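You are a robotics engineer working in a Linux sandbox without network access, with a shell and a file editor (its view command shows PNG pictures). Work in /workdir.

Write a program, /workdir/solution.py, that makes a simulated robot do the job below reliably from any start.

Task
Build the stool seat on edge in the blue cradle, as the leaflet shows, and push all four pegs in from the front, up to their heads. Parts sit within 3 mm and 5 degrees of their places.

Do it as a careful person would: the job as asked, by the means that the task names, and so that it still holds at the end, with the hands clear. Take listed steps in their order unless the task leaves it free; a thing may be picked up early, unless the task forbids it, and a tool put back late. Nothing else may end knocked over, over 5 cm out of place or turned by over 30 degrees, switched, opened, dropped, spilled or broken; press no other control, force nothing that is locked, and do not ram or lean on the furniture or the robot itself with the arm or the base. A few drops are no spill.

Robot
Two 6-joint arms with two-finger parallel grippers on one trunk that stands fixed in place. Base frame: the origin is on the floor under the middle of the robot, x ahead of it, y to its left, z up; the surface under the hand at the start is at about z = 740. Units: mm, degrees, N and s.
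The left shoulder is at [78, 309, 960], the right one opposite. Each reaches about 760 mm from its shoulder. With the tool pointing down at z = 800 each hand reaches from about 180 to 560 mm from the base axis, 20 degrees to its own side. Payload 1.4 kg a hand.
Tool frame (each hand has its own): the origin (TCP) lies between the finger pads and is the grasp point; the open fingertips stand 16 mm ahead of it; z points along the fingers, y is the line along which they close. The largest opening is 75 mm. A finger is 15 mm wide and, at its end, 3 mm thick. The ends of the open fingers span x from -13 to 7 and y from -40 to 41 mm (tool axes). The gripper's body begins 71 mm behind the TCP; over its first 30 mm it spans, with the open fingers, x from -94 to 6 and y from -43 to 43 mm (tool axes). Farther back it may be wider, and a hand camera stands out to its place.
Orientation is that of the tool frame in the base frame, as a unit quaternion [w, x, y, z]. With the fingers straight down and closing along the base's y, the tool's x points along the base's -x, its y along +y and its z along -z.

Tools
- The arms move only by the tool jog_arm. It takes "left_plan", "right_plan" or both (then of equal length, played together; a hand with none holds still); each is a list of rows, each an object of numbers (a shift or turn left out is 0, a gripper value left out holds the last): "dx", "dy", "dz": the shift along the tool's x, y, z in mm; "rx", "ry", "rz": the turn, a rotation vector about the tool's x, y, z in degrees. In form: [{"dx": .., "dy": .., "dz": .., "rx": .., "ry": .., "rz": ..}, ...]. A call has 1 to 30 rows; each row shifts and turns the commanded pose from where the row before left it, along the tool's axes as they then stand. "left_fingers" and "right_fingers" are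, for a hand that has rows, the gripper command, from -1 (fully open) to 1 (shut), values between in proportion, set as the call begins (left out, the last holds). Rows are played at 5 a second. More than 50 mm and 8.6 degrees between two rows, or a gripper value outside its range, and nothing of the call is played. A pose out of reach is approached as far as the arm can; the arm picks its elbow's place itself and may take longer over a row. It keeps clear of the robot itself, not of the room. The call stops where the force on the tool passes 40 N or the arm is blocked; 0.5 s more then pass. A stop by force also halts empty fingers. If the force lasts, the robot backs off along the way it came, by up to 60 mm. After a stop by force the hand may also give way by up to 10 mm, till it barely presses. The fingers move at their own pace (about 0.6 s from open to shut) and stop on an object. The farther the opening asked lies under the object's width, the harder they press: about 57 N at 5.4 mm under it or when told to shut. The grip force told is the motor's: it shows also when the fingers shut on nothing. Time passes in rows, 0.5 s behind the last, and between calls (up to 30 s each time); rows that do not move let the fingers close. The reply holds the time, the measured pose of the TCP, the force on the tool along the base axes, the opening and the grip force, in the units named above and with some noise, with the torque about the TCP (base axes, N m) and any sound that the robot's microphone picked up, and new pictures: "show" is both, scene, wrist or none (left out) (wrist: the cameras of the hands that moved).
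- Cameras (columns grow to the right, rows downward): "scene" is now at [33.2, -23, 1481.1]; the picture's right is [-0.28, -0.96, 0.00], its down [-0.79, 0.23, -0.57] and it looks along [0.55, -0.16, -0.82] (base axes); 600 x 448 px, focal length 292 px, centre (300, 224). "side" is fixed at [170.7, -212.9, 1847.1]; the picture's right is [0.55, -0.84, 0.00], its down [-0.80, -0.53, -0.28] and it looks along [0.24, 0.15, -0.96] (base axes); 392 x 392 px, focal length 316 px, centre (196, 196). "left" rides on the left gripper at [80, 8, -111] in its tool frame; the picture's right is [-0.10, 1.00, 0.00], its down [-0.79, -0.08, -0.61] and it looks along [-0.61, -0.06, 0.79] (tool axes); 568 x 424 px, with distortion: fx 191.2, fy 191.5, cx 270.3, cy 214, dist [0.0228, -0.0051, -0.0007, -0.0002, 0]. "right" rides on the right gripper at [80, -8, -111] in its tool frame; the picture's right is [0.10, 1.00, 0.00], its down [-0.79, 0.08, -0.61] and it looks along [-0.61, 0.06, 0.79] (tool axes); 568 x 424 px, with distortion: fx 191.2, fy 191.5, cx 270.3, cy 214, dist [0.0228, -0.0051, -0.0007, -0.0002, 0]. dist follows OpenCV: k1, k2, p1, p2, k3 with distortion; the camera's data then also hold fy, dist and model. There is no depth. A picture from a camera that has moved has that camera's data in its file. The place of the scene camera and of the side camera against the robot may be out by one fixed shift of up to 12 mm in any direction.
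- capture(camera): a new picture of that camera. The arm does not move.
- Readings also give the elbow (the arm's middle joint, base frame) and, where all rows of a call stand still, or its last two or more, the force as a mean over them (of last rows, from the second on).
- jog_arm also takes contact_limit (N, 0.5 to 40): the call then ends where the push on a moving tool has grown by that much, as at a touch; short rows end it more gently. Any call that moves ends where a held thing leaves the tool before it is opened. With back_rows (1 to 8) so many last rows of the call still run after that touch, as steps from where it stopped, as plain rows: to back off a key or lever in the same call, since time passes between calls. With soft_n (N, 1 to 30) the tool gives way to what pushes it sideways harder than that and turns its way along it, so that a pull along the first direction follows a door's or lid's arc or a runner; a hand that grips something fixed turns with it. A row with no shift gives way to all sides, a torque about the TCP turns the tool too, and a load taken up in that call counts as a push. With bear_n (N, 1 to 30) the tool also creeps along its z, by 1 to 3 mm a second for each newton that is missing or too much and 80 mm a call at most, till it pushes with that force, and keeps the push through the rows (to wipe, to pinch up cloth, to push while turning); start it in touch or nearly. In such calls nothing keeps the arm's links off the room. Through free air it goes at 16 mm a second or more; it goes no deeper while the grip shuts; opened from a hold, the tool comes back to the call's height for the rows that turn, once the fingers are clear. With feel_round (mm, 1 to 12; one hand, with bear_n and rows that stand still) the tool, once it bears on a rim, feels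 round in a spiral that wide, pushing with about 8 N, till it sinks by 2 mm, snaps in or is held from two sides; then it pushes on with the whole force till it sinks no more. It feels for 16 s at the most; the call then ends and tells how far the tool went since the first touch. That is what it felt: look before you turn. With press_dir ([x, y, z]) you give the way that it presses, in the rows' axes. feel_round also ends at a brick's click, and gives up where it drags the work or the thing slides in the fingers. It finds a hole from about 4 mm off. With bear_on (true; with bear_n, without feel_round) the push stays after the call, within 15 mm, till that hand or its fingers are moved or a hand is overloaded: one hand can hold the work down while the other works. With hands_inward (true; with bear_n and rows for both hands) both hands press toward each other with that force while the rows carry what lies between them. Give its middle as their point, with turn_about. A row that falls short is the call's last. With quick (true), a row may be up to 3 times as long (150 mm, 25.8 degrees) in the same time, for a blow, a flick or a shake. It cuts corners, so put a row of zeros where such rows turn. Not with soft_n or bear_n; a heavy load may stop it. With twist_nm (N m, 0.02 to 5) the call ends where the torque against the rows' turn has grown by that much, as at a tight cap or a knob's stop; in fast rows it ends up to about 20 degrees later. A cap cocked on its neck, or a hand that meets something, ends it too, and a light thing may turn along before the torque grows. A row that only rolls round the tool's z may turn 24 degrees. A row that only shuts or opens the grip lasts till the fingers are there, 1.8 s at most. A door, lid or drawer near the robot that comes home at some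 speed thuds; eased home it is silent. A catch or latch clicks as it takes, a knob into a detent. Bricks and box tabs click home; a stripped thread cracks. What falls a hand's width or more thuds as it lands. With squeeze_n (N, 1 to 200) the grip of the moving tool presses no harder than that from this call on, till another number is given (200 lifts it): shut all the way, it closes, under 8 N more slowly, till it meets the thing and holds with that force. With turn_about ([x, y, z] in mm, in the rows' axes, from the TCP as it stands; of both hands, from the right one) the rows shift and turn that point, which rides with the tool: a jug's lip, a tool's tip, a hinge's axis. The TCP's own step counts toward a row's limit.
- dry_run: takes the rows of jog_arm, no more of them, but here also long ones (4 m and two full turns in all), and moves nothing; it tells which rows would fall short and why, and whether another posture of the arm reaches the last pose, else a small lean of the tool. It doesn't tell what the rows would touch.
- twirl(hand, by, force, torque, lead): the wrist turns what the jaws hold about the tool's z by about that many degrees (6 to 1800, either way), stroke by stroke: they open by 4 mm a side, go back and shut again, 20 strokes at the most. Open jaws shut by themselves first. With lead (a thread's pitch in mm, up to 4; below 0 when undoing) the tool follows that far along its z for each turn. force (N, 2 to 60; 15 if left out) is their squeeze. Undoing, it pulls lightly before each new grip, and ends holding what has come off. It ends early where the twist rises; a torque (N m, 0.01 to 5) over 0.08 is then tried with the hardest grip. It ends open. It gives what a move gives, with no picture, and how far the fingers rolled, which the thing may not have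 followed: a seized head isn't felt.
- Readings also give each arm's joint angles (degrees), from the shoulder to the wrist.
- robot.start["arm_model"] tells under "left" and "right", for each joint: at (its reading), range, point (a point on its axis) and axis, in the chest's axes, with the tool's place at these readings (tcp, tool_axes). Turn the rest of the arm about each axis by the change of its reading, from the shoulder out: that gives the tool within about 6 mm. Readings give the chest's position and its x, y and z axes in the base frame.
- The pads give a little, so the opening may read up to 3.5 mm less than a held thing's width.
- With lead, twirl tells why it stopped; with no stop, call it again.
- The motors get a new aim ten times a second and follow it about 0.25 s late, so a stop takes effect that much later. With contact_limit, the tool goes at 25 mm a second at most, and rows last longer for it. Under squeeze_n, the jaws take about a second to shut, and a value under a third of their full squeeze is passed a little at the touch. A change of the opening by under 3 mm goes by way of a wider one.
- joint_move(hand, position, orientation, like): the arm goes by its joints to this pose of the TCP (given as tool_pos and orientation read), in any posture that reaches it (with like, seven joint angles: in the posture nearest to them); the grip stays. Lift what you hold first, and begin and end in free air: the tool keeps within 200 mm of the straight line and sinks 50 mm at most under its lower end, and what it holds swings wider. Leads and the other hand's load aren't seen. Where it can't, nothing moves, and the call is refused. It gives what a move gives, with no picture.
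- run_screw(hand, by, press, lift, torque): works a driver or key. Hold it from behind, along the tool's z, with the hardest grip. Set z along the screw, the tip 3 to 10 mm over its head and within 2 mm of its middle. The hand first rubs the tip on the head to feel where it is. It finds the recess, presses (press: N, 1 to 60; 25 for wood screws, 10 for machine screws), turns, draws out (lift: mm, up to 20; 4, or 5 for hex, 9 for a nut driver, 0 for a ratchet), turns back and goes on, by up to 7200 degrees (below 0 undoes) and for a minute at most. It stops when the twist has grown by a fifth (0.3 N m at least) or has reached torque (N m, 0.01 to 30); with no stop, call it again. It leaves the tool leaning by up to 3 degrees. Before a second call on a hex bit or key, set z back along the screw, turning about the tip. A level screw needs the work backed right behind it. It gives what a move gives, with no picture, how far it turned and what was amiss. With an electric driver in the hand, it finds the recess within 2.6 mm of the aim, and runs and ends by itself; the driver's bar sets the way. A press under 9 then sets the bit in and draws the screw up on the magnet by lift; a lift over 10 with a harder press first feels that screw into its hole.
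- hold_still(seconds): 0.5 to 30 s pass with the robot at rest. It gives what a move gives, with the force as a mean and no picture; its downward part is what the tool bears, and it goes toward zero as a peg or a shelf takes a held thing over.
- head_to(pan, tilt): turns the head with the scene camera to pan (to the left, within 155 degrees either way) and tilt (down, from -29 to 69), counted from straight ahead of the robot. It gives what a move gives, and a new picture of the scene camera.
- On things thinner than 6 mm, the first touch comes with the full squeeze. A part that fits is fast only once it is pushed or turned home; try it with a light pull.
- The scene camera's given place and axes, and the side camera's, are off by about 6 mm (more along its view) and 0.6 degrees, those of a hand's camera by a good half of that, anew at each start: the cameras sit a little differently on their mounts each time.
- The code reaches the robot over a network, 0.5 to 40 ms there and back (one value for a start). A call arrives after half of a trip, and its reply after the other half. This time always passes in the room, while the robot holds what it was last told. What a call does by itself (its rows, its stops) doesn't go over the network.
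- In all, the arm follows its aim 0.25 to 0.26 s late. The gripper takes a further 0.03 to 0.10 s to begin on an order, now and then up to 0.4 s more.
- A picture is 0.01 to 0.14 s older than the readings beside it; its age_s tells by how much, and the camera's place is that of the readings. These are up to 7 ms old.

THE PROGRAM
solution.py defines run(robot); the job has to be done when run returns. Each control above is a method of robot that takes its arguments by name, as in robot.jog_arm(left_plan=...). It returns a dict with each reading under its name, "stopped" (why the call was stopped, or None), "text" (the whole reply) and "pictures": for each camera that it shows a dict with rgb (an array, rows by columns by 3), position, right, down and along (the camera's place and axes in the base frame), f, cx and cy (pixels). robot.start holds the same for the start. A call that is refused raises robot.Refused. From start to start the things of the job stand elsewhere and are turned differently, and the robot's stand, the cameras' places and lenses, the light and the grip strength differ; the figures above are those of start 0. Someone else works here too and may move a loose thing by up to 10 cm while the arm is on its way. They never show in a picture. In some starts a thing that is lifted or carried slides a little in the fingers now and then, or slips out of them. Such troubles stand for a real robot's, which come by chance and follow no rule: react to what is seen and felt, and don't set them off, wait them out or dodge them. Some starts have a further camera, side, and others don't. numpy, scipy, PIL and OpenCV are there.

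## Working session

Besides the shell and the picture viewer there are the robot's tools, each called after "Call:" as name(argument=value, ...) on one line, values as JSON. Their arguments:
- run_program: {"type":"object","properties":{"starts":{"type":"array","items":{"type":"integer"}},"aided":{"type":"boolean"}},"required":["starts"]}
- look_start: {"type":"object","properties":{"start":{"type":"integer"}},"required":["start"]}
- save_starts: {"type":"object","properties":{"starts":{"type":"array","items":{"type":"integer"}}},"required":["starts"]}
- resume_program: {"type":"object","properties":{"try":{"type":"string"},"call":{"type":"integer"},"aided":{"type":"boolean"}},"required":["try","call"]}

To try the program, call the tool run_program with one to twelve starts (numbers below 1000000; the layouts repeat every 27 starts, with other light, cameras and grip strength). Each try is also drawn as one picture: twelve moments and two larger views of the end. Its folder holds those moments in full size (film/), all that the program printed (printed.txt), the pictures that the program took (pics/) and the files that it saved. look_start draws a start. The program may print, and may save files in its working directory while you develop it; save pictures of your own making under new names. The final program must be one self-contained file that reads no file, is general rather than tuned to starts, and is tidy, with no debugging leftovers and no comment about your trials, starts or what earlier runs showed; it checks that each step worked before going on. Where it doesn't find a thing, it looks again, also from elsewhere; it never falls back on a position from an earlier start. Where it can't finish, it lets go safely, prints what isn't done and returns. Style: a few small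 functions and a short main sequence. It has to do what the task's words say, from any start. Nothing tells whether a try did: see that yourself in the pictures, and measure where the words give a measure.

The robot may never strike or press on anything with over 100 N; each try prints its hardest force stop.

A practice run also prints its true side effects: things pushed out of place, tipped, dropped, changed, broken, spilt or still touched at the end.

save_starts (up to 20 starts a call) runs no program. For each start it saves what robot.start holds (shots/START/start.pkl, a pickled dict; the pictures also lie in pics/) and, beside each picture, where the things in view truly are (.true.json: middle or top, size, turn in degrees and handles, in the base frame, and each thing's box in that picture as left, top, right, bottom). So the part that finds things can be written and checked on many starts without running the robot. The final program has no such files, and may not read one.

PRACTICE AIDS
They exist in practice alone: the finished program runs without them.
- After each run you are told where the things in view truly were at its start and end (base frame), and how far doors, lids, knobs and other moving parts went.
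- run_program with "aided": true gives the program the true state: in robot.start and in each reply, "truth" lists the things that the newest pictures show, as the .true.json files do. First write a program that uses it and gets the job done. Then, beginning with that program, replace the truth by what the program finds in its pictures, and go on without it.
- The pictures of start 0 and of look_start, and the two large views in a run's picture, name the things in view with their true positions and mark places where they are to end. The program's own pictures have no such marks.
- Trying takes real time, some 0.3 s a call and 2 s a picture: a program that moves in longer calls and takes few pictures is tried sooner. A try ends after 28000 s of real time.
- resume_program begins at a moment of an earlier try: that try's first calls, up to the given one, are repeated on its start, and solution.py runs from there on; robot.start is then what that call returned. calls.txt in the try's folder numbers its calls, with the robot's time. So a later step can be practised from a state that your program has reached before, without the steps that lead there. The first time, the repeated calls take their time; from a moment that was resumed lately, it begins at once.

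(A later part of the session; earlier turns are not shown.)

```bash
cd /workdir; cat src/i_joining.py
```

```text
# ---------------------------------------------------------------- putting in

SEARCH = 1.6 * np.array([(0, 0), (0, 0), (1, 0), (-1, 0), (0, 1), (0, -1)])  # where to try, beside an opening as it is seen
RISE = .7  # a peg is aimed that much higher, for its hole rises as the work gives way


def watch(bench, joint, arm):
    """Takes a hand's camera to where it sees the joint well. Tells whether there is such a place."""
    seat, room = bench.seat(joint), Room(bench, arm)
    room.balls = np.vstack([room.balls + np.r_[ahead * bench.way(joint), 5] for ahead in (0, 28, 56)])  # the other's stroke
    points = np.vstack([joint.tips - back * joint.axis for back in (joint.depth + 1, 40, 60)])
    if joint.shape is RAIL:
        sight = (1, 0, .33 if joint is TOP else -.6)
        return look_at(bench, room, apply(seat, points - (13, 0, 0)), seat[:3, :3] @ sight, 190)
    side = np.sign(apply(inv(seat), arm.pivots[0])[1])
    return look_at(bench, room, apply(seat, points), seat[:3, :3] @ (.5, -side, -.4), 160)


def view_work(bench, joint, arm):
    """A new view from a hand's camera, and how the parts that a joint goes into have swayed, if they show."""
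    bench.sway = EYE
    view = bench.view(arm, steady=TOP not in joint.hosts)
    A = adjoint(inv(arm.T) @ bench.seat(BOTTOM))
    play = spread(.7, .7, .2, .1, 2.5 if TOP in joint.hosts else 1 if joint is TOP else .5, .3)
    fit = bench.fit(view, joint.hosts or [bench.cradle], arm.T, arm.doubt() + A @ play @ A.T)
    return view, fit.move if fit.found else None


def observe(bench, joint, arm, eyes):
    """Looks at the held part and the work. Gives how far it has to go, how far it is off, and the work's lean."""
    looks = [(eye, *view_work(bench, joint, eye)) for eye in eyes]
    sways, seen = [sway for _, _, sway in looks if sway is not None], False
    if not sways:
        raise Setback('the work is not to be seen in its place')
    bench.sway = sways[0]
    for eye, view, sway in looks:
        if eye is arm:
            seen |= track_load(bench, arm, view)
        elif sway is not None:
            view.T = bench.sway @ inv(sway) @ view.T
            seen |= track_load(bench, arm, view, arm.doubt() + (spread(1.2, .6) if arm in eyes else spread(4, 1)))
        log('    ', eye.name[0], untwist(inv(bench.seat(joint)) @ arm.T @ arm.grip).round(1), np.round(bench.offset(joint, arm.T @ arm.grip), 1), 'sway', None if sway is None else untwist(inv(bench.cradle.T @ joint.T) @ sway @ bench.cradle.T @ joint.T).round(1)[[0, 1, 2, 4]])  #dbg
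    if not seen:
        raise Setback('the part is not to be seen in the hand')
    return *bench.offset(joint, arm.T @ arm.grip), norm(untwist(sways[-1])[3:])


def short_of(bench, joint, arm, togo, offset=0):
    """The pose of the tool that leaves its part so far short of the seat, and by the offset beside it."""
    return bench.seat(joint) @ shift(*offset - togo * joint.axis) @ inv(arm.grip)


def wedged(joint, togo):
    """Whether a peg is so far in its hole that drawing it back might pull the work over."""
    return joint in PEGS and togo < joint.depth - 3.5


def line_up(bench, joint, arm, eyes):
    """Brings the held part to rest right before its opening and measures it anew. Gives how far it has to go."""
    for attempt in range(5):
        arm.settle(short_of(bench, joint, arm, joint.depth + 7), bench.way(joint))
        togo, aside, _ = observe(bench, joint, arm, eyes)
        if aside < 2 + attempt / 2 or wedged(joint, togo):
            return togo
    raise Setback('the part cannot be lined up')


def push_in(bench, joint, arm, eyes, offset, togo):
    """Runs the held part into its opening and pushes it on, step by step. Gives how far it then has to go."""
    stalls, force = 0, 0 if TOP in joint.hosts else 1.5 if joint in PEGS else 2.5
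    if wedged(joint, togo):  # it is eased by letting the work come upright
        bench.sway = EYE
        arm.advance(short_of(bench, joint, arm, togo, offset))
    else:
        arm.settle(short_of(bench, joint, arm, joint.depth + 3, offset), bench.way(joint), beyond=10)
        togo = joint.depth - 1.5
    for _ in range(12):
        before, (togo, aside, lean) = togo, observe(bench, joint, arm, eyes)
        if togo < joint.caught and aside > 8 and joint not in PEGS:
            raise Setback('the part has gone beside its joint')
        stalls = stalls + 1 if before - togo < 1.5 else 0
        log('  push', round(togo, 1), stalls, 'aside', round(aside, 1), offset, truth_near(bench, joint))  #dbg
        entered = togo < joint.depth - (3.5 if joint in PEGS else 1.2)
        astray = stalls > 0 and togo > joint.caught and aside > 2.2 + norm(offset)
        missed = togo > joint.depth + 1.5 or stalls > 1 and not entered or astray
        stuck = stalls > (0 if togo < joint.caught - 4 else 3) or lean > 3.5
        tilted = joint is BOTTOM and abs((arm.T @ arm.grip)[2, 1]) > .05  # one end stands on a stop
        if togo < joint.enough or missed or stuck or tilted:
            break
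        arm.advance(short_of(bench, joint, arm, max(togo - 8, joint.enough - 4), offset))
        if stalls and force and entered:
            arm.shove(min(stalls, 2) * force * bench.way(joint), apply(arm.T @ arm.grip, joint.tips.mean(0)))
    return togo


def gauge(bench, joint, eye):
    """Measures how far the part in a joint has yet to go. Tells whether it shows well enough for that."""
    view, sway = view_work(bench, joint, eye)
    if sway is None:
        return False
    bench.sway, along = sway, np.r_[joint.axis, 0, 0, 0]
    play, others = spread(.35, .3 + 60 / joint.shape.size) + 25 * np.outer(along, along), bench.standing(joint)
    poses = [bench.seat(joint) @ shift(*-togo * joint.axis) for togo in (0, max(bench.built[joint], 8))]
    fit = max((PartFit(view, joint.shape, T, T @ shift(*.6 * joint.tips.mean(0)), play, others) for T in poses),
              key=lambda fit: fit.quality)
    note(view, 'gauge', fit, [(joint.shape, fit.raw)], others)  #dbg
    sure = fit.found and along @ fit.cov @ along < 2.5
    if sure:
        bench.built[joint] = bench.offset(joint, fit.T)[0]
    log('  gauge', eye.name, round(bench.offset(joint, fit.T)[0], 1), 'sd', np.sqrt(along @ fit.cov @ along).round(2), untwist(inv(bench.seat(joint)) @ fit.T).round(1), truth_near(bench, joint))  #dbg
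    bench.sway = EYE
    return sure


def insert(bench, joint):
    """Fetches a part, lines it up, pushes it into the joint and lets go."""
    arm = fetch(bench, joint)
    other = bench.other(arm)
    park(bench, other)
    travel(bench, arm, short_of(bench, joint, arm, joint.depth + STANDBY))
    eyes = [arm]
    if joint is not BOTTOM and watch(bench, joint, other):
        eyes = [other] if joint is TOP else [arm, other]
    arm.way_out = -35 * bench.way(joint)
    togo = observe(bench, joint, arm, eyes)[0]
    for offset in SEARCH @ np.eye(3)[joint.axis == 0] + RISE * UP * (joint in PEGS):
        if not wedged(joint, togo):
            togo = line_up(bench, joint, arm, eyes)
        togo = push_in(bench, joint, arm, eyes, offset, togo)
        if togo < joint.caught:
            break
    if togo >= joint.caught and not wedged(joint, togo):
        raise Setback('the part did not go in')
    bench.built[joint] = max(togo, 2 * joint.home)
    let_go(bench, arm, way_out(bench, joint, arm.T))
    if joint not in PEGS:  # these are always pressed home
        gauge(bench, joint, eyes[-1])


def prodding(bench, joint):
    """The arm and the tool's pose that set the shut fingertips on the part's back, when it is home."""
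    back = {PEG: (-22.5, 0, 0), SLAT: (0, 0, 109), RAIL: (0, RNG.choice(SIDES) * PITCH / 2, 15)}[joint.shape]
    spot, corner = bench.seat(joint) @ shift(*back), shift(12 if joint.shape is PEG else -7, 0, -16)
    poses = [(abs(heading) / 20 + abs(lean - 55) / 10, spot @ turn(z=heading) @ leaning(0, 0, lean) @ corner)
             for heading in (0, -20, 20) for lean in (55, 48, 62)]
    rooms = [Room(bench, arm, floor=0, but=[joint], alone=True) for arm in bench.arms]
    best = least((cost + strain(room, T, [-45 * bench.way(joint)], 0) + norm((room.arm.T - T)[:3, 3]) / 200, room.arm, T)
                 for room in rooms for cost, T in poses)
    if not best:
        raise Setback('no hand reaches the part')
    return best[1:]


def look_again(bench, joint, arm):
    """Gauges a joint from other places. A part that doesn't show there counts as out of it if it is found elsewhere."""
    eye = bench.other(arm)
    if any(watch(bench, joint, eye) and gauge(bench, joint, eye) for _ in range(2)) or gauge(bench, joint, arm):
        return True
    togo = bench.built.pop(joint)
    with contextlib.suppress(Setback):
        survey(bench)
    if bench.missing(joint.shape):
        bench.built[joint] = togo
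    return False


def press_home(bench, joint):
    """Presses a part that stands proud home with the fingertips, while the other hand watches."""
    arm, T = prodding(bench, joint)
    eye, way, beyond = bench.other(arm), bench.way(joint), 8
    park(bench, eye)
    arm.fingers(0)
    travel(bench, arm, shift(*-(bench.built[joint] + 25) * way) @ T)
    sway = view_work(bench, joint, arm)[1]
    T = T if sway is None else sway @ T
    eye = eye if watch(bench, joint, eye) else arm
    gauge(bench, joint, eye)
    gaps = [bench.built[joint]]
    for _ in range(6):
        arm.way_out = -(25 + beyond) * way
        arm.settle(shift(*-(gaps[-1] + 4) * way) @ T, way, beyond=int(gaps[-1] + 4 + beyond))
        arm.leave()
        if not (gauge(bench, joint, eye) or look_again(bench, joint, arm)):
            raise Setback('the part is not to be seen in its joint')
        gaps.append(bench.built[joint])
        if gaps[-1] <= joint.home >= min(gaps[:-1]):  # it takes two looks to trust that
            return
        beyond = min(beyond + min(gaps) + 2, 22)
    if bench.built[joint] > joint.home:
        raise Setback('the part does not go home')


# ---------------------------------------------------------------- the job

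PATIENCE = 20  # setbacks


def back_off(bench):
    """After a setback: notes what the hands still hold and takes them clear."""
    bench.sway, bench.surveyed = EYE, False
    for arm in bench.arms:
        with contextlib.suppress(Setback):
            if arm.held:
                arm.held.mishaps += 1
                arm.fingers(0)
        if arm.width < EMPTY:
            arm.held = None
        with contextlib.suppress(Setback):
            if not arm.held and arm.way_out is not None:
                arm.fingers(arm.width + 20)
            if not arm.leave():
                park(bench, arm)


def unfinished(bench):
    return [joint for joint in JOINTS if bench.built.get(joint, np.inf) > joint.home]


def review(bench):
    """Gauges all pegs once more, for the work on one may have shaken another loose."""
    log('## review')  #dbg
    snap(bench)  #dbg
    for joint in sorted(PEGS, key=lambda joint: joint.T[1, 3]):
        idle = bench.arms[int(joint.T[1, 3] > 0)]
        park(bench, idle)
        look_again(bench, joint, idle)
    print('review', *(f'{bench.built.get(joint, 99):.1f}' for joint in PEGS), end='; ')  #dbg
    if unfinished(bench):
        raise Setback('a peg has come loose')


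def build(bench):
    """Works through the joints in their order, and goes on after setbacks."""
    while bench.setbacks < PATIENCE:
        joint = next(iter(unfinished(bench)), None)
        try:
            if not bench.cradle:
                survey(bench)
            if not joint:
                return review(bench)
            log('##', joint.name, bench.built.get(joint))  #dbg
            snap(bench)  #dbg
            (press_home if joint in bench.built else insert)(bench, joint)
            print(short(joint), f'{bench.built[joint]:.1f}', end='; ')  #dbg
        except (Setback, bench.robot.Refused) as why:
            print(f"{joint.name if joint else 'last check'}: {why}")
            log('!!', traceback.format_exc()[-900:])  #dbg
            bench.setbacks += 1
            back_off(bench)


def finish(bench):
    """Lays down what is still held, takes the hands clear and tells what isn't done."""
    for arm in bench.arms * 3:
        with contextlib.suppress(Setback, bench.robot.Refused):
            if arm.held:
                lay_down(bench, arm, dict.fromkeys(bench.arms, {}))
    for arm in bench.arms:
        with contextlib.suppress(Setback, bench.robot.Refused):
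            if arm.held:
                let_go(bench, arm, 50 * UP)
            park(bench, arm)
    left = ', '.join(joint.name for joint in unfinished(bench))
    print(f'Not done: {left}.' if left else 'The seat is built and all four pegs are home.')


def run(robot):
    bench = Bench(robot)
    for arm in bench.arms:
        fit_mount(arm, robot.start['pictures'][arm.name])
    build(bench)
    finish(bench)
```

```bash
cd /workdir; cat src/e_bench.py src/f_finding.py
```

```text
# ---------------------------------------------------------------- the stool

class Joint:
    """Where a part goes in the cradle, what it goes into and which way, and its leading points.

    The stages tell how far the part has yet to go when these points enter, when it is caught by
    the joint, when the hand may let go of it, and when it counts as home.
    """

    def __init__(self, name, shape, place, hosts, axis, tips, stages):
        self.name, self.shape, self.T, self.hosts = name, shape, shift(*place), hosts
        self.axis, self.tips = np.array(axis, float), np.array(tips, float)
        self.depth, self.caught, self.enough, self.home = stages


RAIL_TIPS = [(0, -PITCH - 15, -15), (0, PITCH + 15, -15)]
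SLAT_TIPS = [(0, -15, -109), (0, 15, -109)]
BOTTOM = Joint('bottom rail', RAIL, (0, 0, 48.5), [], -UP, RAIL_TIPS, (27, 5, 2, 2))
SLATS = [Joint(f'{name} slat', SLAT, (0, y, 143.5), [BOTTOM], -UP, SLAT_TIPS, (29, 27.8, 14, 3))
         for name, y in (('left', PITCH), ('middle', 0), ('right', -PITCH))]
TOP = Joint('top rail', RAIL, (0, 0, 238.5), SLATS, -UP, RAIL_TIPS, (29, 27.8, 14, 2))
PEGS = [Joint(f'{name} peg of the {hosts[0].name}', PEG, hosts[0].T[:3, 3] + (-11.3, y, 0), hosts, (1, 0, 0),
              [(22.5, 0, 0)], (23.2, 15, 8, 1.8))
        for hosts in ([TOP, *SLATS], [BOTTOM]) for name, y in (('left', PITCH), ('right', -PITCH))]
JOINTS = [BOTTOM, *SLATS, TOP, *PEGS]


# ---------------------------------------------------------------- what stands on the bench

BOARD = 9  # the parts boards' height over the table
# Boxes behind the cradle: the foot and the top of the leaning leaflet, the wall and its shelf.
BACKDROP = [[(175, -230, 0), (900, 230, 110)], [(220, -230, 0), (900, 230, 290)],
            [(340, -2000, 0), (900, 2000, 2000)], [(40, -2000, 630), (900, 2000, 2000)]]


class Part:
    """A thing with its pose T in the world, and the covariance of that pose along the world's axes."""

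    mishaps = 0  # setbacks while it was in a hand

    def __init__(self, shape, T, cov=None):
        self.shape, self.T, self.cov = shape, T, cov


class Bench:
    """The robot and all that is known of its workplace."""

    def __init__(self, robot):
        self.robot = robot
        self.arms = [Arm(robot, name) for name in ('left', 'right')]
        self.cradle, self.loose, self.sockets = None, [], []
        self.built = {}  # for each joint that holds its part: how far that still has to go in
        self.surveyed, self.setbacks = False, 0
        self.sway = EYE  # how the work has moved in the cradle

    def other(self, arm):
        return self.arms[arm is self.arms[0]]

    def seat(self, joint):
        return self.sway @ self.cradle.T @ joint.T

    def way(self, joint):
        return self.seat(joint)[:3, :3] @ joint.axis

    def offset(self, joint, T):
        """How far a part at T still has to go in, and how far its leading points are off to the side."""
        off = apply(inv(self.seat(joint)) @ T, joint.tips) - joint.tips
        togo = -off @ joint.axis
        return togo.max(), np.abs(off + togo[:, None] * joint.axis).max()

    def bodies(self, things):
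        return [(thing.shape, self.seat(thing) if thing in JOINTS else thing.T) for thing in things]

    def standing(self, *but):
        """The bodies of all things that stand on the bench."""
        return self.bodies(thing for thing in [self.cradle, *self.built, *self.loose, *self.sockets] if thing not in but)

    def loads(self):
        return [(arm.held.shape, arm.T @ arm.grip) for arm in self.arms if arm.held]

    def needs(self, shape):
        return any(joint.shape is shape and joint not in self.built for joint in JOINTS)

    def missing(self, shape):
        """How many parts of a shape are not accounted for."""
        known = [*self.built, *self.loose, *(arm.held for arm in self.arms if arm.held)]
        return sum(joint.shape is shape for joint in JOINTS) - sum(thing.shape is shape for thing in known)

    def hands(self):
        return [body for arm in self.arms for body in hand_bodies(arm.T, arm.width)]

    def fit(self, view, things, frame, cov):
        """Fits some of the things, moved as one, to a view; from many starts if they may be far off."""
        starts = [0, *RNG.normal(size=(min(80, int(np.trace(cov[:3, :3]) / 15)), 6))] if self.cradle in things else [0]
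        bodies, others = self.bodies(things), self.standing(*things) + self.loads()
        fit = max((Fit(view, bodies, frame, cov, others, start=start) for start in starts), key=lambda fit: fit.quality)
        note(view, 'fixed' if self.cradle in things else 'near', fit, [(s, fit.move @ T) for s, T in self.bodies(things)], self.standing(*things) + self.loads())  #dbg
        return fit

    def view(self, arm, steady=True):
        """A new picture from a hand's camera. The arm is calibrated on the cradle, and on the work if that is steady."""
        reply = self.robot.jog_arm(**{arm.name + '_plan': [{}]}, show='wrist')
        arm.read(reply)
        view = View(reply['pictures'][arm.name])
        view.arm = arm  #dbg
        view.T, view.blockers = arm.T @ arm.mount, self.hands()
        fixed = [self.cradle, *(joint for joint, togo in self.built.items() if steady and togo <= joint.home)]
        fit = self.fit(view, fixed, arm.T, arm.doubt())
        if fit.weight > 400 and fit.quality < .6 and arm.errors.any():  # the arm may be further out than was thought
            cov, arm.cov = arm.cov, arm.cov + .15 * np.diag(ERROR_SIZES ** 2)
            wider = self.fit(view, fixed, arm.T, arm.doubt())
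            fit, arm.cov = (wider, arm.cov) if wider.quality > max(.55, fit.quality + .07) else (fit, cov)
            if fit is wider: log('WIDER')  #dbg
        if fit.weight > 40 and fit.quality > (.5 if arm.errors.any() else .73):
            arm.calibrate(fit)
        elif fit.weight > 500 and arm.errors.any():
            self.check_cradle(view, fixed)
        view.T, view.blockers = arm.T @ arm.mount, self.hands()
        return view

    def check_cradle(self, view, fixed):
        """Where the cradle does not show as expected, looks whether it has been pushed or taken elsewhere."""
        fit = self.fit(view, fixed, self.cradle.T, spread(12, 12, 1.5, .3, .5, 4))
        x, y, _, _, _, yaw = fit.twist * (fit.quality > .55)
        if fit.quality < .4 or norm((x, y, 2.5 * yaw)) > 4:
            self.cradle.T = self.cradle.T @ shift(x, y) @ turn(z=yaw)
            for arm in self.arms:
                arm.cov[BASE, BASE] += 16 * np.eye(3)
            raise Setback('the cradle has been moved')

    def refit(self, view, part):
        """Updates a part's pose from a view, if it shows there about where it is expected."""
        others = self.standing(part) + self.loads()
        fit = PartFit(view, part.shape, part.T, shift(*part.T[:3, 3]), part.cov + spread(1, .4), others)
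        note(view, 'part', fit, [(part.shape, fit.raw)], others)  #dbg
        if fit.found:
            part.T, part.cov = fit.T, fit.cov
        return fit.found


class Room:
    """The obstacles for one arm at one moment."""

    def __init__(self, bench, arm, more=(), floor=BOARD, but=(), alone=False, slack=0):
        self.arm, self.cradle, self.slack = arm, bench.cradle.T, slack
        blocks = [(T, bounds) for shape, T in [*bench.standing(*but), *more] for bounds in shape.bounds]
        blocks += [(self.cradle, bounds) for bounds in [[(-2000, -2000, -500), (2000, 2000, floor)], *BACKDROP]]
        blocks += [(shift(*arm.errors[BASE]), bounds) for bounds in TRUNK]
        self.frames = np.array([inv(T @ shift(*np.mean(bounds, 0))) for T, bounds in blocks])
        self.halves = np.array([np.ptp(bounds, axis=0) / 2 - slack for _, bounds in blocks])
        other = bench.other(arm)
        self.balls = None if alone else other.balls(other.q, load=other.held not in but)

    def gap(self, balls):
        """The least distance of the balls from the things."""
        local = np.abs(self.frames[:, :3, :3] @ balls[:, :3].T + self.frames[:, :3, 3:]) - self.halves[..., None]
        return (norm(local.clip(0), axis=1) + local.max(1).clip(None, 0) - balls[:, 3]).min()

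    def clearance(self, q, width=None, load=True):
        gap = self.gap(self.arm.balls(q, width, load, fine=True))
        if self.balls is None:
            return gap
        balls = self.arm.balls(q, width, load)
        apart = norm(balls[:, None, :3] - self.balls[:, :3], axis=2) - balls[:, 3:] - self.balls[:, 3]
        return min(gap, apart.min() - 10)

    def steps(self, a, b, length):
        ends = [self.arm.place(q)[:3, 3] for q in (a, (a + b) / 2, b)]
        count = int(max(norm(np.diff(ends, axis=0), axis=1).sum() / length, np.abs(b - a).max() * 6 / length)) + 1
        return np.linspace(a, b, count + 1)[1:]

    def route(self, goal):
        """A free joint path to the goal, with a wide margin if there is room for that."""
        for margin in (25, 8):
            corners = self.detour(self.arm.q, goal, margin)
            if corners:
                return np.vstack([self.steps(a, b, 35) for a, b in zip(corners, corners[1:])])
        raise Setback(f'no free way for the {self.arm.name} hand')

    def detour(self, start, goal, margin):
        """The corners of a joint path that is tighter than the margin only near its ends, or None."""
        ends = [(self.arm.place(q)[:3, 3], self.clearance(q) - 2) for q in (start, goal)]

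        def free(a, b):
            for q in RNG.permutation(self.steps(a, b, 18)):
                here = self.arm.place(q)[:3, 3]
                if self.clearance(q) < min(margin, *(gap + margin / 125 * norm(here - end) for end, gap in ends)):
                    return False
            return True

        if free(start, goal):
            return [start, goal]
        trees = [[[start]], [[goal]]]
        for attempt in range(600):
            via = start + (goal - start) * RNG.random()
            if attempt % 3:
                via += RNG.normal(size=6) * min(40, 8 + attempt / 4) - (0, 8, 0, 0, 0, 0)
            else:  # the hand drawn back and raised
                via = self.arm.reach(shift(z=RNG.uniform(0, 80)) @ self.arm.place(via) @ shift(z=-RNG.uniform(0, 80)), via)
            if via is None or self.arm.leeway(via) < 0 or self.clearance(via) < margin:
                continue
            legs = [next((path + [via] for path in tree[:1] + sorted(tree[1:], key=lambda p: norm(p[-1] - via))[:2]
                          if free(path[-1], via)), None) for tree in trees]
            if all(legs):
                return legs[0] + legs[1][-2::-1]
            for tree, leg in zip(trees, legs):
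                tree += [leg] if leg else []
        return None


def travel(bench, arm, goal):
    """Takes the tool to a pose, round all obstacles."""
    q = arm.reach(goal)
    if q is None:
        raise Setback(f'the {arm.name} hand does not reach far enough')
    arm.follow(Room(bench, arm).route(q))


# ---------------------------------------------------------------- finding things

TABLE = 740
# Each kind of part: what is seen of it at rest, and its pose over the surface.
RESTS = [(SLAT, STORED_SLAT, shift(z=110)), (SLAT, SLAT, shift(z=7) @ turn(y=90)),
         (RAIL, RAIL, shift(z=15)), (RAIL, RAIL, shift(z=12) @ turn(y=90)), (PEG, PEG, shift(z=7))]
# The tint of each thing, and how much that varies with the light.
TINTS = {CRADLE: ((-.1, -.16, -.55), (.16, .16, .6)), RAIL: ((.17, .36, -.35), (.2, .22, .6)),
         SLAT: ((.17, .28, -.48), (.15, .17, .5)), PEG: ((.5, .6, -.95), (.2, .24, .75))}
TINTS[STORED_SLAT] = TINTS[SLAT]


def resemblance(view, shape, pixels, along, weights, inner):
    """How well outlines, lengthwise and crosswise alike, and the tint within them match the picture."""
    way = np.exp(2j * np.angle(along))
    share = .5 + .5 * np.cos(np.angle(way) - np.angle((weights * way).sum(-1, keepdims=True)))
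    match = view.frames(pixels) * (view.at(view.grain, pixels) * way.conj()).real
    lengthwise, crosswise = ((w * match).sum(-1) / (w.sum(-1) + 1e-9) for w in (weights * share, weights * (1 - share)))
    tint, width = TINTS[shape]
    off = (((view.at(view.tint, inner) - tint) / width) ** 2).sum(-1)
    return np.sqrt(lengthwise.clip(0) * (crosswise + .1).clip(0) * (view.frames(inner) / (1 + off ** 3)).mean(-1))


def likeness(bench, view, part):
    """How much the view shows the part where it is thought to be, and how much of it should show."""
    others, inner = bench.standing(part) + bench.loads(), apply(part.T, part.shape.core)
    _, pixels, normals, weights = outline(view, [(part.shape, part.T)], others)
    inner = inner[~hidden(view.T[:3, 3], inner, others + view.blockers)]
    if not len(inner):
        return 0, 1e-3
    score = resemblance(view, part.shape, pixels, normals @ (1j, -1), weights, view.project(inner))
    return score * (len(inner) / len(part.shape.core)) ** .4, weights.sum() + 1e-3


def placed(points, places):
    """The points, laid down at each of some places (x, y, z, turn in radians)."""
    flat = points[..., :2] @ (1, 1j) * np.exp(1j * places[:, 3:]) + places[:, :1] + 1j * places[:, 1:2]
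    return np.stack([flat.real, flat.imag, points[..., 2] + places[:, 2:3]], -1)


def guess_places(view, points, steps, levels, count=200000):
    """Places that put one of these level edge points on an edge in the picture."""
    eye, pixels = view.T[:3, 3], np.argwhere(np.abs(view.grain) > .4)[:, ::-1]
    along = np.exp(.5j * np.angle(view.at(view.grain, pixels)))
    i, k, z = RNG.integers(len(pixels), size=count), RNG.integers(len(points), size=count), RNG.choice(levels, count)
    a, b = ((eye[:2] + ray[:, :2] * ((points[k, 2] + z - eye[2]) / ray[:, 2].clip(None, -1e-3))[:, None]) @ (1, 1j)
            for ray in (view.rays(pixels + step)[i] for step in (0, np.c_[along.real, along.imag])))
    yaw = np.angle((b - a) * RNG.choice(SIDES, count) / (steps[k, :2] @ (1, 1j)))
    flat = a - points[k, :2] @ (1, 1j) * np.exp(1j * yaw)
    return np.c_[flat.real, flat.imag, z, yaw]


def candidates(view, shape, rest, levels, possible):
    """The few poses in which a shape at rest looks most like something in the view."""
    points, steps, faces = apply(rest, shape.points), shape.steps @ rest[:3, :3].T, shape.faces @ inv(rest)

    def rate(places, some):
        eye = placed((view.T[:3, 3] - places[:, :3])[:, None], places * (0, 0, 0, -1))[:, 0]
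        facing = (np.einsum('nk,sfk->nsf', eye, faces[some, :, :3]) + faces[some, :, 3] > 0).any(2)
        a, b, inner = (view.project(placed(p, places))
                       for p in (points[some], (points + steps)[some], apply(rest, shape.core)))
        return resemblance(view, shape, a, (b - a) @ (1, 1j), facing * norm(b - a, axis=2), inner)

    upper = (np.abs(steps[:, 2]) < .01) & (faces[..., 2] > .5).any(1)
    places = guess_places(view, points[upper], steps[upper], levels)
    places = places[possible(places[:, :3])][:40000]
    for samples, jitter in ((60, 4), (150, 2), (300, 0)):
        some = RNG.choice(len(points), samples)
        scores = np.concatenate([rate(places[i:i + 4000], some) for i in range(0, len(places), 4000)] + [[]])
        places = places[np.argsort(-scores)[:(scores > .1).sum()]]
        places = places[np.sort(np.unique(places // (8, 8, 99, .3), axis=0, return_index=True)[1])][:250]
        places = np.vstack([places, *(places + jitter * RNG.normal(size=places.shape) * (1, 1, 0, 1 / shape.size)
                                      for _ in range(9 * (jitter > 0)))])
    apart = [p for i, p in enumerate(places) if (norm(places[:i, :2] - p[:2], axis=1) > 15).all()]
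    return [shift(*p[:3]) @ turn(z=np.degrees(p[3])) @ rest for p in apart[:7]]


def resting(shape):
    """The covariance of the pose of a part that has only been glimpsed at rest."""
    return spread(5, 5, 4, *[1.5 if shape is RAIL else .7] * 2, 1.5 + 120 / shape.size)


class Sighting(Part):
    """Something that might be a loose part of some kind."""

    def __init__(self, kind, shape, T):
        super().__init__(shape, T, resting(shape))
        self.kind, self.fitted = kind, {}

    def support(self, bench, views):
        """Its likeness in the views, best and mean alike, and the part as the most telling view shows it."""
        for view in views:
            if view not in self.fitted:
                self.fitted[view] = Part(self.shape, self.T, self.cov + spread(2, .5))
                bench.refit(view, self.fitted[view])
        scores, weights = np.transpose([likeness(bench, view, self.fitted[view]) for view in views])
        return (scores.max() + np.average(scores, weights=weights)) / 2, self.fitted[views[np.argmax(scores * weights)]]


def sightings(bench, view):
    """Whatever in a view might be a loose part."""
    def on_bench(points):
        x, y, z = apply(inv(bench.cradle.T), points).T
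        over_cradle = (np.abs(x) < 70) & (np.abs(y) < 140)
        return (x > -200) & (x < np.where(np.abs(y) < 230, 170, 240)) & (np.abs(y) < 560) & ((z > BOARD + 5) == over_cradle)

    found = [Sighting(kind, shape, T) for kind, shape, rest in RESTS
             if bench.needs(kind) and (kind is not PEG or view.T[2, 3] < TABLE + 550)
             for T in candidates(view, shape, rest, TABLE + np.array([BOARD, BOARD, 20]), on_bench)]
    if BOTTOM not in bench.built:  # a rail may lie askew in the cradle
        found.append(Sighting(RAIL, RAIL, bench.seat(BOTTOM) @ shift(-2, 0, 4) @ turn(y=15)))
    for sighting in found:
        bench.refit(view, sighting)
    return [sighting for sighting in found if likeness(bench, view, sighting)[0] > .2]


def take_stock(bench, views):
    """Takes those sightings for the loose parts that all views bear out best, and that don't overlap."""
    bench.sockets = [socket for socket in bench.sockets  # the emptied ones stay known
                     if all(norm((part.T - socket.T)[:3, 3]) > 25 for part in bench.loose)]
    bench.loose, options = [], []
    for view in views:
        view.sightings = sightings(bench, view) if view.sightings is None else view.sightings
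        options += view.sightings
    while True:
        taken = bench.bodies([bench.cradle, *bench.built, *bench.loose])
        options = [option for option in options if bench.missing(option.kind) > 0 and not any(
            shape.holds(apply(inv(T) @ option.T, option.shape.core)).any() for shape, T in taken)]
        best = least((-score - .2 * (option.shape is STORED_SLAT), option, part) for option in options
                     for score, part in [option.support(bench, views)] if score > .31)
        if not best:
            return
        _, option, part = best
        options.remove(option)
        bench.loose.append(Part(option.kind, part.T, part.cov))
        bench.loose[-1].score = -best[0] - .2 * (part.shape is STORED_SLAT)  #dbg
        if option.shape is STORED_SLAT:
            bench.sockets.append(Part(SOCKET, part.T))
```

```bash
cd /workdir; cat src/a_geometry.py src/b_shapes.py src/c_tracker.py; cat dev/build.py
```

```text
"""Builds the stool seat on edge in the cradle: rail, three slats, top rail, four pegs.

Every part is found and tracked by fitting the edges of its model to the camera pictures. The
arms are soft and their readings inexact, so each arm is calibrated on the cradle as it works,
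and every part is lined up by sight before it is pushed home. Units: mm, degrees, N.
"""
import contextlib
import functools
import itertools

import cv2
import numpy as np
from numpy.linalg import inv, norm, solve
from scipy.ndimage import gaussian_filter
from scipy.spatial import ConvexHull, cKDTree
from scipy.spatial.transform import Rotation

RNG = np.random.default_rng(0)
EYE = np.eye(4)
UP = np.array([0., 0., 1.])
SIDES = (-1, 1)


class Setback(Exception):
    """A step did not work out; the job goes on from what the cameras then show."""


# ---------------------------------------------------------------- poses

def pose(position=(0, 0, 0), axes=EYE[:3, :3]):
    T = np.eye(4)
    T[:3, :3], T[:3, 3] = axes, position
    return T


def twist(v):
    """The pose of a shift v[:3] and a rotation vector v[3:]."""
    return pose(v[:3], cv2.Rodrigues(np.radians(np.array(v[3:], float)))[0])


def untwist(T):
    return np.r_[T[:3, 3], Rotation.from_matrix(T[:3, :3]).as_rotvec(degrees=True)]


def shift(x=0, y=0, z=0):
    return pose((x, y, z))


def turn(x=0, y=0, z=0):
    return twist((0, 0, 0, x, y, z))


def apply(T, points):
    return np.asarray(points, float) @ T[:3, :3].T + T[:3, 3]


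def adjoint(T):
    """Turns small twists in the frame T into twists in the frame that T is given in."""
    A = np.zeros((6, 6))
    A[:3, :3] = A[3:, 3:] = T[:3, :3]
    A[:3, 3:] = np.radians(np.cross(T[:3, 3], T[:3, :3].T).T)
    return A


def spread(*sigmas):
    """The covariance of a twist, from six deviations or one for shifts and one for turns."""
    return np.diag(np.repeat(np.square(sigmas, dtype=float), 6 // len(sigmas)))


def box(x0, x1, y0, y1, z0, z1):
    return list(itertools.product((x0, x1), (y0, y1), (z0, z1)))


# ---------------------------------------------------------------- models of the things

class Shape:
    """Convex solids and flat marks, with points sampled along their edges."""

    def __init__(self, solids, marks=(), spacing=2.5):
        solids = [np.array(corners, float) for corners in solids]
        self.bounds = [(v.min(0), v.max(0)) for v in solids]
        self.hulls, edges = [], []
        for v in solids:
            planes = ConvexHull(v).equations
            planes = planes[np.unique(planes.round(4) + 0., axis=0, return_index=True)[1]]
            on = np.abs(v @ planes[:, :3].T + planes[:, 3]) < 1e-3
            self.hulls.append(planes)
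            edges += [(v[i], v[j], planes[on[i] & on[j]]) for i in range(len(v)) for j in range(i)
                      if (on[i] & on[j]).sum() == 2]
        for line, normal in marks:
            line, plane = np.array(line, float), np.r_[normal, -np.dot(normal, line[0])]
            edges += [(a, b, np.array([plane, plane])) for a, b in zip(line, line[1:])]
        samples = [(a + (b - a) * (k + .5) / n, (b - a) / n, faces, number)
                   for number, (a, b, faces) in enumerate(edges)
                   for n in [int(norm(b - a) / spacing)] for k in range(n)]
        self.points, self.steps, self.faces, self.edge = map(np.array, zip(*samples))
        self.size = norm(self.points, axis=1).max()
        bend = (self.faces[:, 0, :3] * self.faces[:, 1, :3]).sum(1)
        self.blunt = (bend > .5) & (bend < .9999)

    @property
    def core(self):
        """Some points well inside the main solid."""
        low, high = self.bounds[0]
        shares = np.array(list(itertools.product((-.3, .3), (-.4, -.15, .15, .4), (-.3, .3))))
        return (low + high) / 2 + (high - low) * shares

    def holds(self, points):
        return np.any([(points @ planes[:, :3].T + planes[:, 3] < 0).all(1) for planes in self.hulls], 0)

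    def hides(self, eye, points):
        """Which of the points the solids hide from the eye."""
        result = np.zeros(len(points), bool)
        for planes in self.hulls:
            rate = (points - eye) @ planes[:, :3].T + 1e-9
            t = -(planes[:, :3] @ eye + planes[:, 3] + .3) / rate
            result |= np.where(rate < 0, t, 0).max(1) < np.where(rate > 0, t, 1).min(1).clip(None, 1)
        return result


def opening(axis, level, centre, half):
    """The rim of a rectangular hole in the face that lies at that level along the axis."""
    rim = np.array([(-1, -1), (1, -1), (1, 1), (-1, 1), (-1, -1)]) * half + centre
    return np.insert(rim.astype(float), axis, level, axis=1), np.sign(level) * np.eye(3)[axis]


def tapered(axis, *sections):
    """The corners of a bar along the axis; a section is its level and two half widths."""
    return [np.insert(np.array([a * u, b * v], float), axis, level)
            for level, u, v in sections for a in SIDES for b in SIDES]


def cradle_solids():
    solids = [box(-70.3, 66.8, -140, 140, 3.4, 20.1), box(-23.8, 28.3, -135, 135, 20.1, 33.2)]
    for s in SIDES:
        solids.append([(x, s * y, z) for y in (40.4, 110.8) for x, z in
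                       ((12.9, 33.2), (23.2, 33.2), (23.2, 60), (15.9, 60), (12.9, 57))])
        solids.append([(x, s * y, z) for x in (-19.6, 19.8) for y, z in
                       ((116.2, 33.2), (133.6, 33.2), (133.6, 50), (120.3, 50), (116.2, 47))])
        solids.append([(x, s * y, z) for y in (98.4, 114.7) for x, z in
                       ((-13, 33.2), (-23.1, 33.2), (-23.1, 41), (-15.1, 41), (-13, 39))])
    return solids


# In the cradle's axes: x from the front to the back, y along the rails, z up.
PITCH = 72
CRADLE = Shape(cradle_solids(), spacing=3)
RAIL = Shape([box(-12, 12, -115, 115, -15, 15)],
             [opening(2, 15 * s, (0, y), (4.25, 15.25)) for s in SIDES for y in (-PITCH, 0, PITCH)]
             + [opening(0, 12 * s, (y, 0), (3.4, 3.4)) for s in SIDES for y in (-PITCH, PITCH)], 2)
SLAT_SOLIDS = [box(-6.8, 6.8, -26.8, 26.8, -79.5, 79.5),
               *(tapered(2, (79.5 * s, 4, 15), (106 * s, 4, 15), (109 * s, 2.25, 13.25)) for s in SIDES)]
SLAT_HOLES = [opening(0, 4 * s, (0, z), (3.65, 3.65)) for s in SIDES for z in (-95, 95)]
SOCKET_SOLID = box(-21, 21, -32, 32, -110, -81)
SLAT, SOCKET = Shape(SLAT_SOLIDS, SLAT_HOLES, 1.5), Shape([SOCKET_SOLID])
STORED_SLAT = Shape([*SLAT_SOLIDS[::2], SOCKET_SOLID], SLAT_HOLES[1::2])
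PEG = Shape([box(-22.5, -.7, -6.55, 6.55, -6.55, 6.55), tapered(0, (-.7, 3, 3), (19.5, 3, 3), (22.5, 1.5, 1.5))],
            spacing=1)
FLIPS = [EYE, turn(x=180), turn(y=180), turn(z=180)]
SYMMETRIES = {RAIL: FLIPS, SLAT: FLIPS, PEG: [turn(x=a) for a in (0, 90, 180, 270)]}

# In the tool's axes; a finger's y counts from its pad.
FINGER_OUTLINE = np.array([(-62, 3.7, -40), (-6.5, -.5, 14), (6.9, .2, 16), (4, 5.1, 13),
                           (4, 6.35, -2), (3, 13.2, -18), (2, 25.8, -45)])
FINGER_SECTIONS = np.array([(16, -12, 7, 3), (-2, -26, 6, 6.5), (-45, -66, 3, 26), (-68, -86, 2, 31)])
FINGERS = [Shape([[(x, s * y, z) for z, x0, x1, thick in FINGER_SECTIONS for x in (x0, x1) for y in (0, thick)]],
                 spacing=20) for s in SIDES]
PALM = Shape([box(-94, 6, -45, 45, -101, -62), box(-76, -12, -32, 32, -170, -101)], spacing=20)


# ---------------------------------------------------------------- fitting models to pictures

def sharpened(image):
    """The picture, crisped up as far as it takes to give all cameras about the same sharpness."""
    def slopes(picture, blur):
        return np.hypot(*np.gradient(cv2.GaussianBlur(picture.mean(2), (0, 0), blur)))

    detail, broad, fine = image - cv2.GaussianBlur(image, (0, 0), 1.3), slopes(image, 2), slopes(image, .5)
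    edges = (broad > np.percentile(broad, 95)) & (fine >= .9 * cv2.dilate(fine, np.ones((3, 3))))
    return (image + float(np.clip(2.4 * (2.8 - np.median(fine[edges] / broad[edges])), 0, 2.5)) * detail).clip(0)


class View:
    """A picture, its camera's pose T and the bodies that are known to block its sight."""

    def __init__(self, picture):
        self.image = sharpened(picture['rgb'].astype(np.float32) / 255)
        self.raw = picture['rgb']  #dbg
        axes = np.column_stack([picture[key] for key in ('right', 'down', 'along')])
        self.T = pose(picture['position'], Rotation.from_matrix(axes).as_matrix())
        self.focal = np.array([picture['f'], picture.get('fy', picture['f'])])
        self.centre = np.array([picture['cx'], picture['cy']])
        self.distortion = picture.get('dist', [0] * 5)
        self.blockers, self.sightings = [], None

    def project(self, points):
        p = apply(inv(self.T), points)
        depth = np.maximum(p[..., 2], 1e-3)
        x, y = p[..., 0] / depth, p[..., 1] / depth
        k1, k2, p1, p2, k3 = self.distortion
        r = np.minimum(x * x + y * y, 4.5)
        g = 1 + r * (k1 + r * (k2 + r * k3))
        return np.stack([x * g + 2 * p1 * x * y + p2 * (r + 2 * x * x),
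                         y * g + 2 * p2 * x * y + p1 * (r + 2 * y * y)], -1) * self.focal + self.centre

    def rays(self, pixels):
        flat = ((pixels - self.centre) / self.focal)[:, None]
        flat = cv2.undistortPoints(flat, np.eye(3), np.array(self.distortion, float))[:, 0]
        return np.c_[flat, np.ones(len(flat))] @ self.T[:3, :3].T

    def grain(self):
        """Per pixel a complex number: twice the direction of the edge there, and up to 1 for its clearness."""
        smooth = cv2.GaussianBlur(self.image, (0, 0), .7)
        down, right = np.gradient(smooth - .5 * smooth.mean(2, keepdims=True), axis=(0, 1))
        field = gaussian_filter(((down - 1j * right) ** 2).sum(2) / (smooth.mean(2) + .05) ** 2, .9)
        return field / (np.abs(field) + .002)

    def tint(self):
        """Per pixel the logarithms of red over green, of green over blue, and of green."""
        return np.log(cv2.GaussianBlur(self.image, (0, 0), 1) + .002) @ [[1, 0, 0], [-1, 1, 1], [0, -1, 0]]

    def at(self, field, pixels):
        column, row = np.moveaxis(np.rint(pixels * self.frames(pixels)[..., None]).astype(int), -1, 0)
        return field[row, column]

    def frames(self, pixels):
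        return ((pixels > 3) & (pixels < np.array(self.image.shape[1::-1]) - 4)).all(-1)


def hidden(eye, points, bodies):
    """Which of the points the bodies hide from the eye."""
    result = np.zeros(len(points), bool)
    for shape, T in bodies:
        back = inv(T)
        result[~result] = shape.hides(apply(back, eye), apply(back, points[~result]))
    return result


def outline(view, bodies, others):
    """The bodies' visible edge points, with their pixels, normals in the picture and weights."""
    eye, found = view.T[:3, 3], []
    for number, (shape, T) in enumerate(bodies):
        facing = shape.faces @ np.r_[apply(inv(T), eye), 1] > 0
        keep = facing.any(1) & ~(facing.all(1) & shape.blunt)
        found.append((apply(T, shape.points[keep]), shape.steps[keep] @ T[:3, :3].T, shape.edge[keep] + 1000 * number))
    points, steps, edge = map(np.concatenate, zip(*found))
    seen = view.frames(view.project(points))
    seen[seen] = ~hidden(eye, points[seen], [*bodies, *others, *view.blockers])
    points, steps, edge = points[seen], steps[seen], edge[seen]
    pixels = view.project(points)
    along = view.project(points + steps / 2) - view.project(points - steps / 2)
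    length = norm(along, axis=1) + 1e-9
    normals, weights = along[:, ::-1] * [-1, 1] / length[:, None], np.minimum(length / 3, 1.3)
    a, b = cKDTree(pixels).query_pairs(4, output_type='ndarray').T
    blurred = ((edge[a] != edge[b]) & (np.abs((normals[a] * normals[b]).sum(1)) > .8)
               & (np.abs(((pixels[a] - pixels[b]) * normals[a]).sum(1)) < 2.2))
    weights[np.r_[a[blurred], b[blurred]]] *= .25
    return points, pixels, normals, weights


def nearest_edges(view, pixels, normals, reach):
    """For each half-pixel offset along each normal: the nearest edge in the picture and its strength."""
    offsets = np.arange(-reach - 1.5, reach + 1.6, .5)
    profile = 0
    for aside in (-1.2, 0, 1.2):
        spots = (pixels + aside * normals[:, ::-1] * [-1, 1])[:, None] + offsets[:, None] * normals[:, None]
        profile += cv2.remap(view.image, spots.astype(np.float32), None, cv2.INTER_CUBIC,
                             borderMode=cv2.BORDER_REPLICATE) / 3
    change = profile[:, 4:] - profile[:, :-4]
    slope = norm(change - .5 * change.mean(2, keepdims=True), axis=2)
    a, b, c, offsets = slope[:, :-2], slope[:, 1:-1], slope[:, 2:], offsets[3:-3]
    contrast = 14.3 * b / (profile[:, 3:-3].mean(2) + .05)
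    peak = (b >= a) & (b > c) & (contrast > .3)
    place = np.where(peak, offsets + .25 * (a - c) / np.minimum(a - 2 * b + c, -1e-9), 1e3)
    strength = np.where(peak, contrast ** 2 / (contrast ** 2 + 1), 0)
    rows, index = np.arange(len(pixels))[:, None], np.arange(len(offsets))
    below = np.maximum.accumulate(np.where(peak, index, 0), 1)
    above = np.minimum.accumulate(np.where(peak, index, index[-1])[:, ::-1], 1)[:, ::-1]
    pull = [strength[rows, i] / (1 + (place[rows, i] - offsets) ** 2) for i in (below, above)]
    best = np.where(pull[0] > pull[1], below, above)
    return place[rows, best], strength[rows, best]


class Fit:
    """The motion that lays bodies on their edges in a view, given its covariance in some frame.

    move: that motion, in the world; twist and cov: the same in the frame, and what is left unsure;
    weight: how much edge should be visible; quality: the share of it that was found.
    """

    def __init__(self, view, bodies, frame, cov, others=(), guesses=200, start=0):
        basis, u = np.linalg.cholesky(cov), np.zeros(6) + start
        self.quality, self.weight, information = 0, 0, np.eye(6)
        for count, scale in ((guesses, 1), (guesses // 5 + 1, .25), (1, 0), (1, 0)):
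            move = frame @ twist(basis @ u) @ inv(frame)
            points, pixels, normals, weights = outline(view, [(s, move @ T) for s, T in bodies], others)
            if len(points) < 8:
                break
            self.weight = weights.sum()
            if count > 1 and len(points) > 400:
                some = RNG.choice(len(points), 400, replace=False)
                points, pixels, normals, weights = points[some], pixels[some], normals[some], weights[some]
            nudged = [view.project(points + .01 * (b[:3] + np.cross(np.radians(b[3:]), points)))
                      for b in (adjoint(shift(*(move @ frame)[:3, 3] - frame[:3, 3]) @ frame) @ basis).T]
            J = 100 * ((np.array(nudged) - pixels) * normals).sum(2).T
            tries = RNG.normal(size=(count, 6)) * scale * (np.arange(count) > 0)[:, None]
            reach = int(np.clip(4 + 2.5 * scale * np.percentile(norm(J, axis=1), 80), 4, 45))
            u, self.quality, information = descend(u, tries, J, weights, *nearest_edges(view, pixels, normals, reach))
        self.twist, self.cov = basis @ u, basis @ inv(information) @ basis.T
        self.move = frame @ twist(self.twist) @ inv(frame)
        self.found = self.weight > 8 and self.quality > .5


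class PartFit(Fit):
    """The fit of one small body, whose apparent size is a poor measure of its distance."""

    def __init__(self, view, shape, T, frame, cov, others, guesses=200, start=0):
        depth = np.r_[(view.T - T)[:3, 3] @ frame[:3, :3] * .8 / shape.size, 0, 0, 0]
        total = cov + np.outer(depth, depth)
        super().__init__(view, [(shape, T)], frame, total, others, guesses, start)
        self.raw = self.move @ T  #dbg
        gain = cov @ inv(total)
        self.twist, self.cov = gain @ self.twist, cov - gain @ (total - self.cov) @ gain.T
        self.T = frame @ twist(self.twist) @ inv(frame) @ T


def descend(u, tries, J, weights, place, strength):
    """Robust least squares from many starting points at once; gives the best of them."""
    rows, middle = np.arange(len(J)), place.shape[1] // 2
    JJ = (J[:, :, None] * J[:, None]).reshape(len(J), -1)
    for width in (4, 3, 2.5, 2, 1.5, 1.2, 1, .8, .8) if len(tries) > 1 else (.8, .7, .6, .6):
        offsets = tries @ J.T
        i = np.clip(np.rint(2 * offsets) + middle, 0, 2 * middle).astype(int)
        miss = place[rows, i] - offsets
        match = weights * strength[rows, i] / (1 + (miss / width) ** 2)
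        w = match / (width ** 2 + miss ** 2)
        information = (w @ JJ).reshape(-1, 6, 6) + np.eye(6)
        tries = tries + solve(information, ((w * miss) @ J - tries - u)[..., None])[..., 0]
    best = np.argmax(match.sum(1) - .5 * ((tries + u) ** 2).sum(1))
    return u + tries[best], match[best].sum() / weights.sum(), information[best]
import glob,sys
src=''.join(open(f).read() for f in sorted(glob.glob('/workdir/src/[a-y]_*.py')))
if len(sys.argv)>1 and sys.argv[1]=='final':
    src=''.join(l for l in src.splitlines(True) if not l.rstrip().endswith('#dbg'))
    open('/workdir/solution.py','w').write(src)
else:
    open('/workdir/dev/lib.py','w').write(src)
    open('/workdir/solution.py','w').write(src+''.join('\n'+open('/workdir/dev/'+f+'.py').read() for f in sys.argv[1:]))
```

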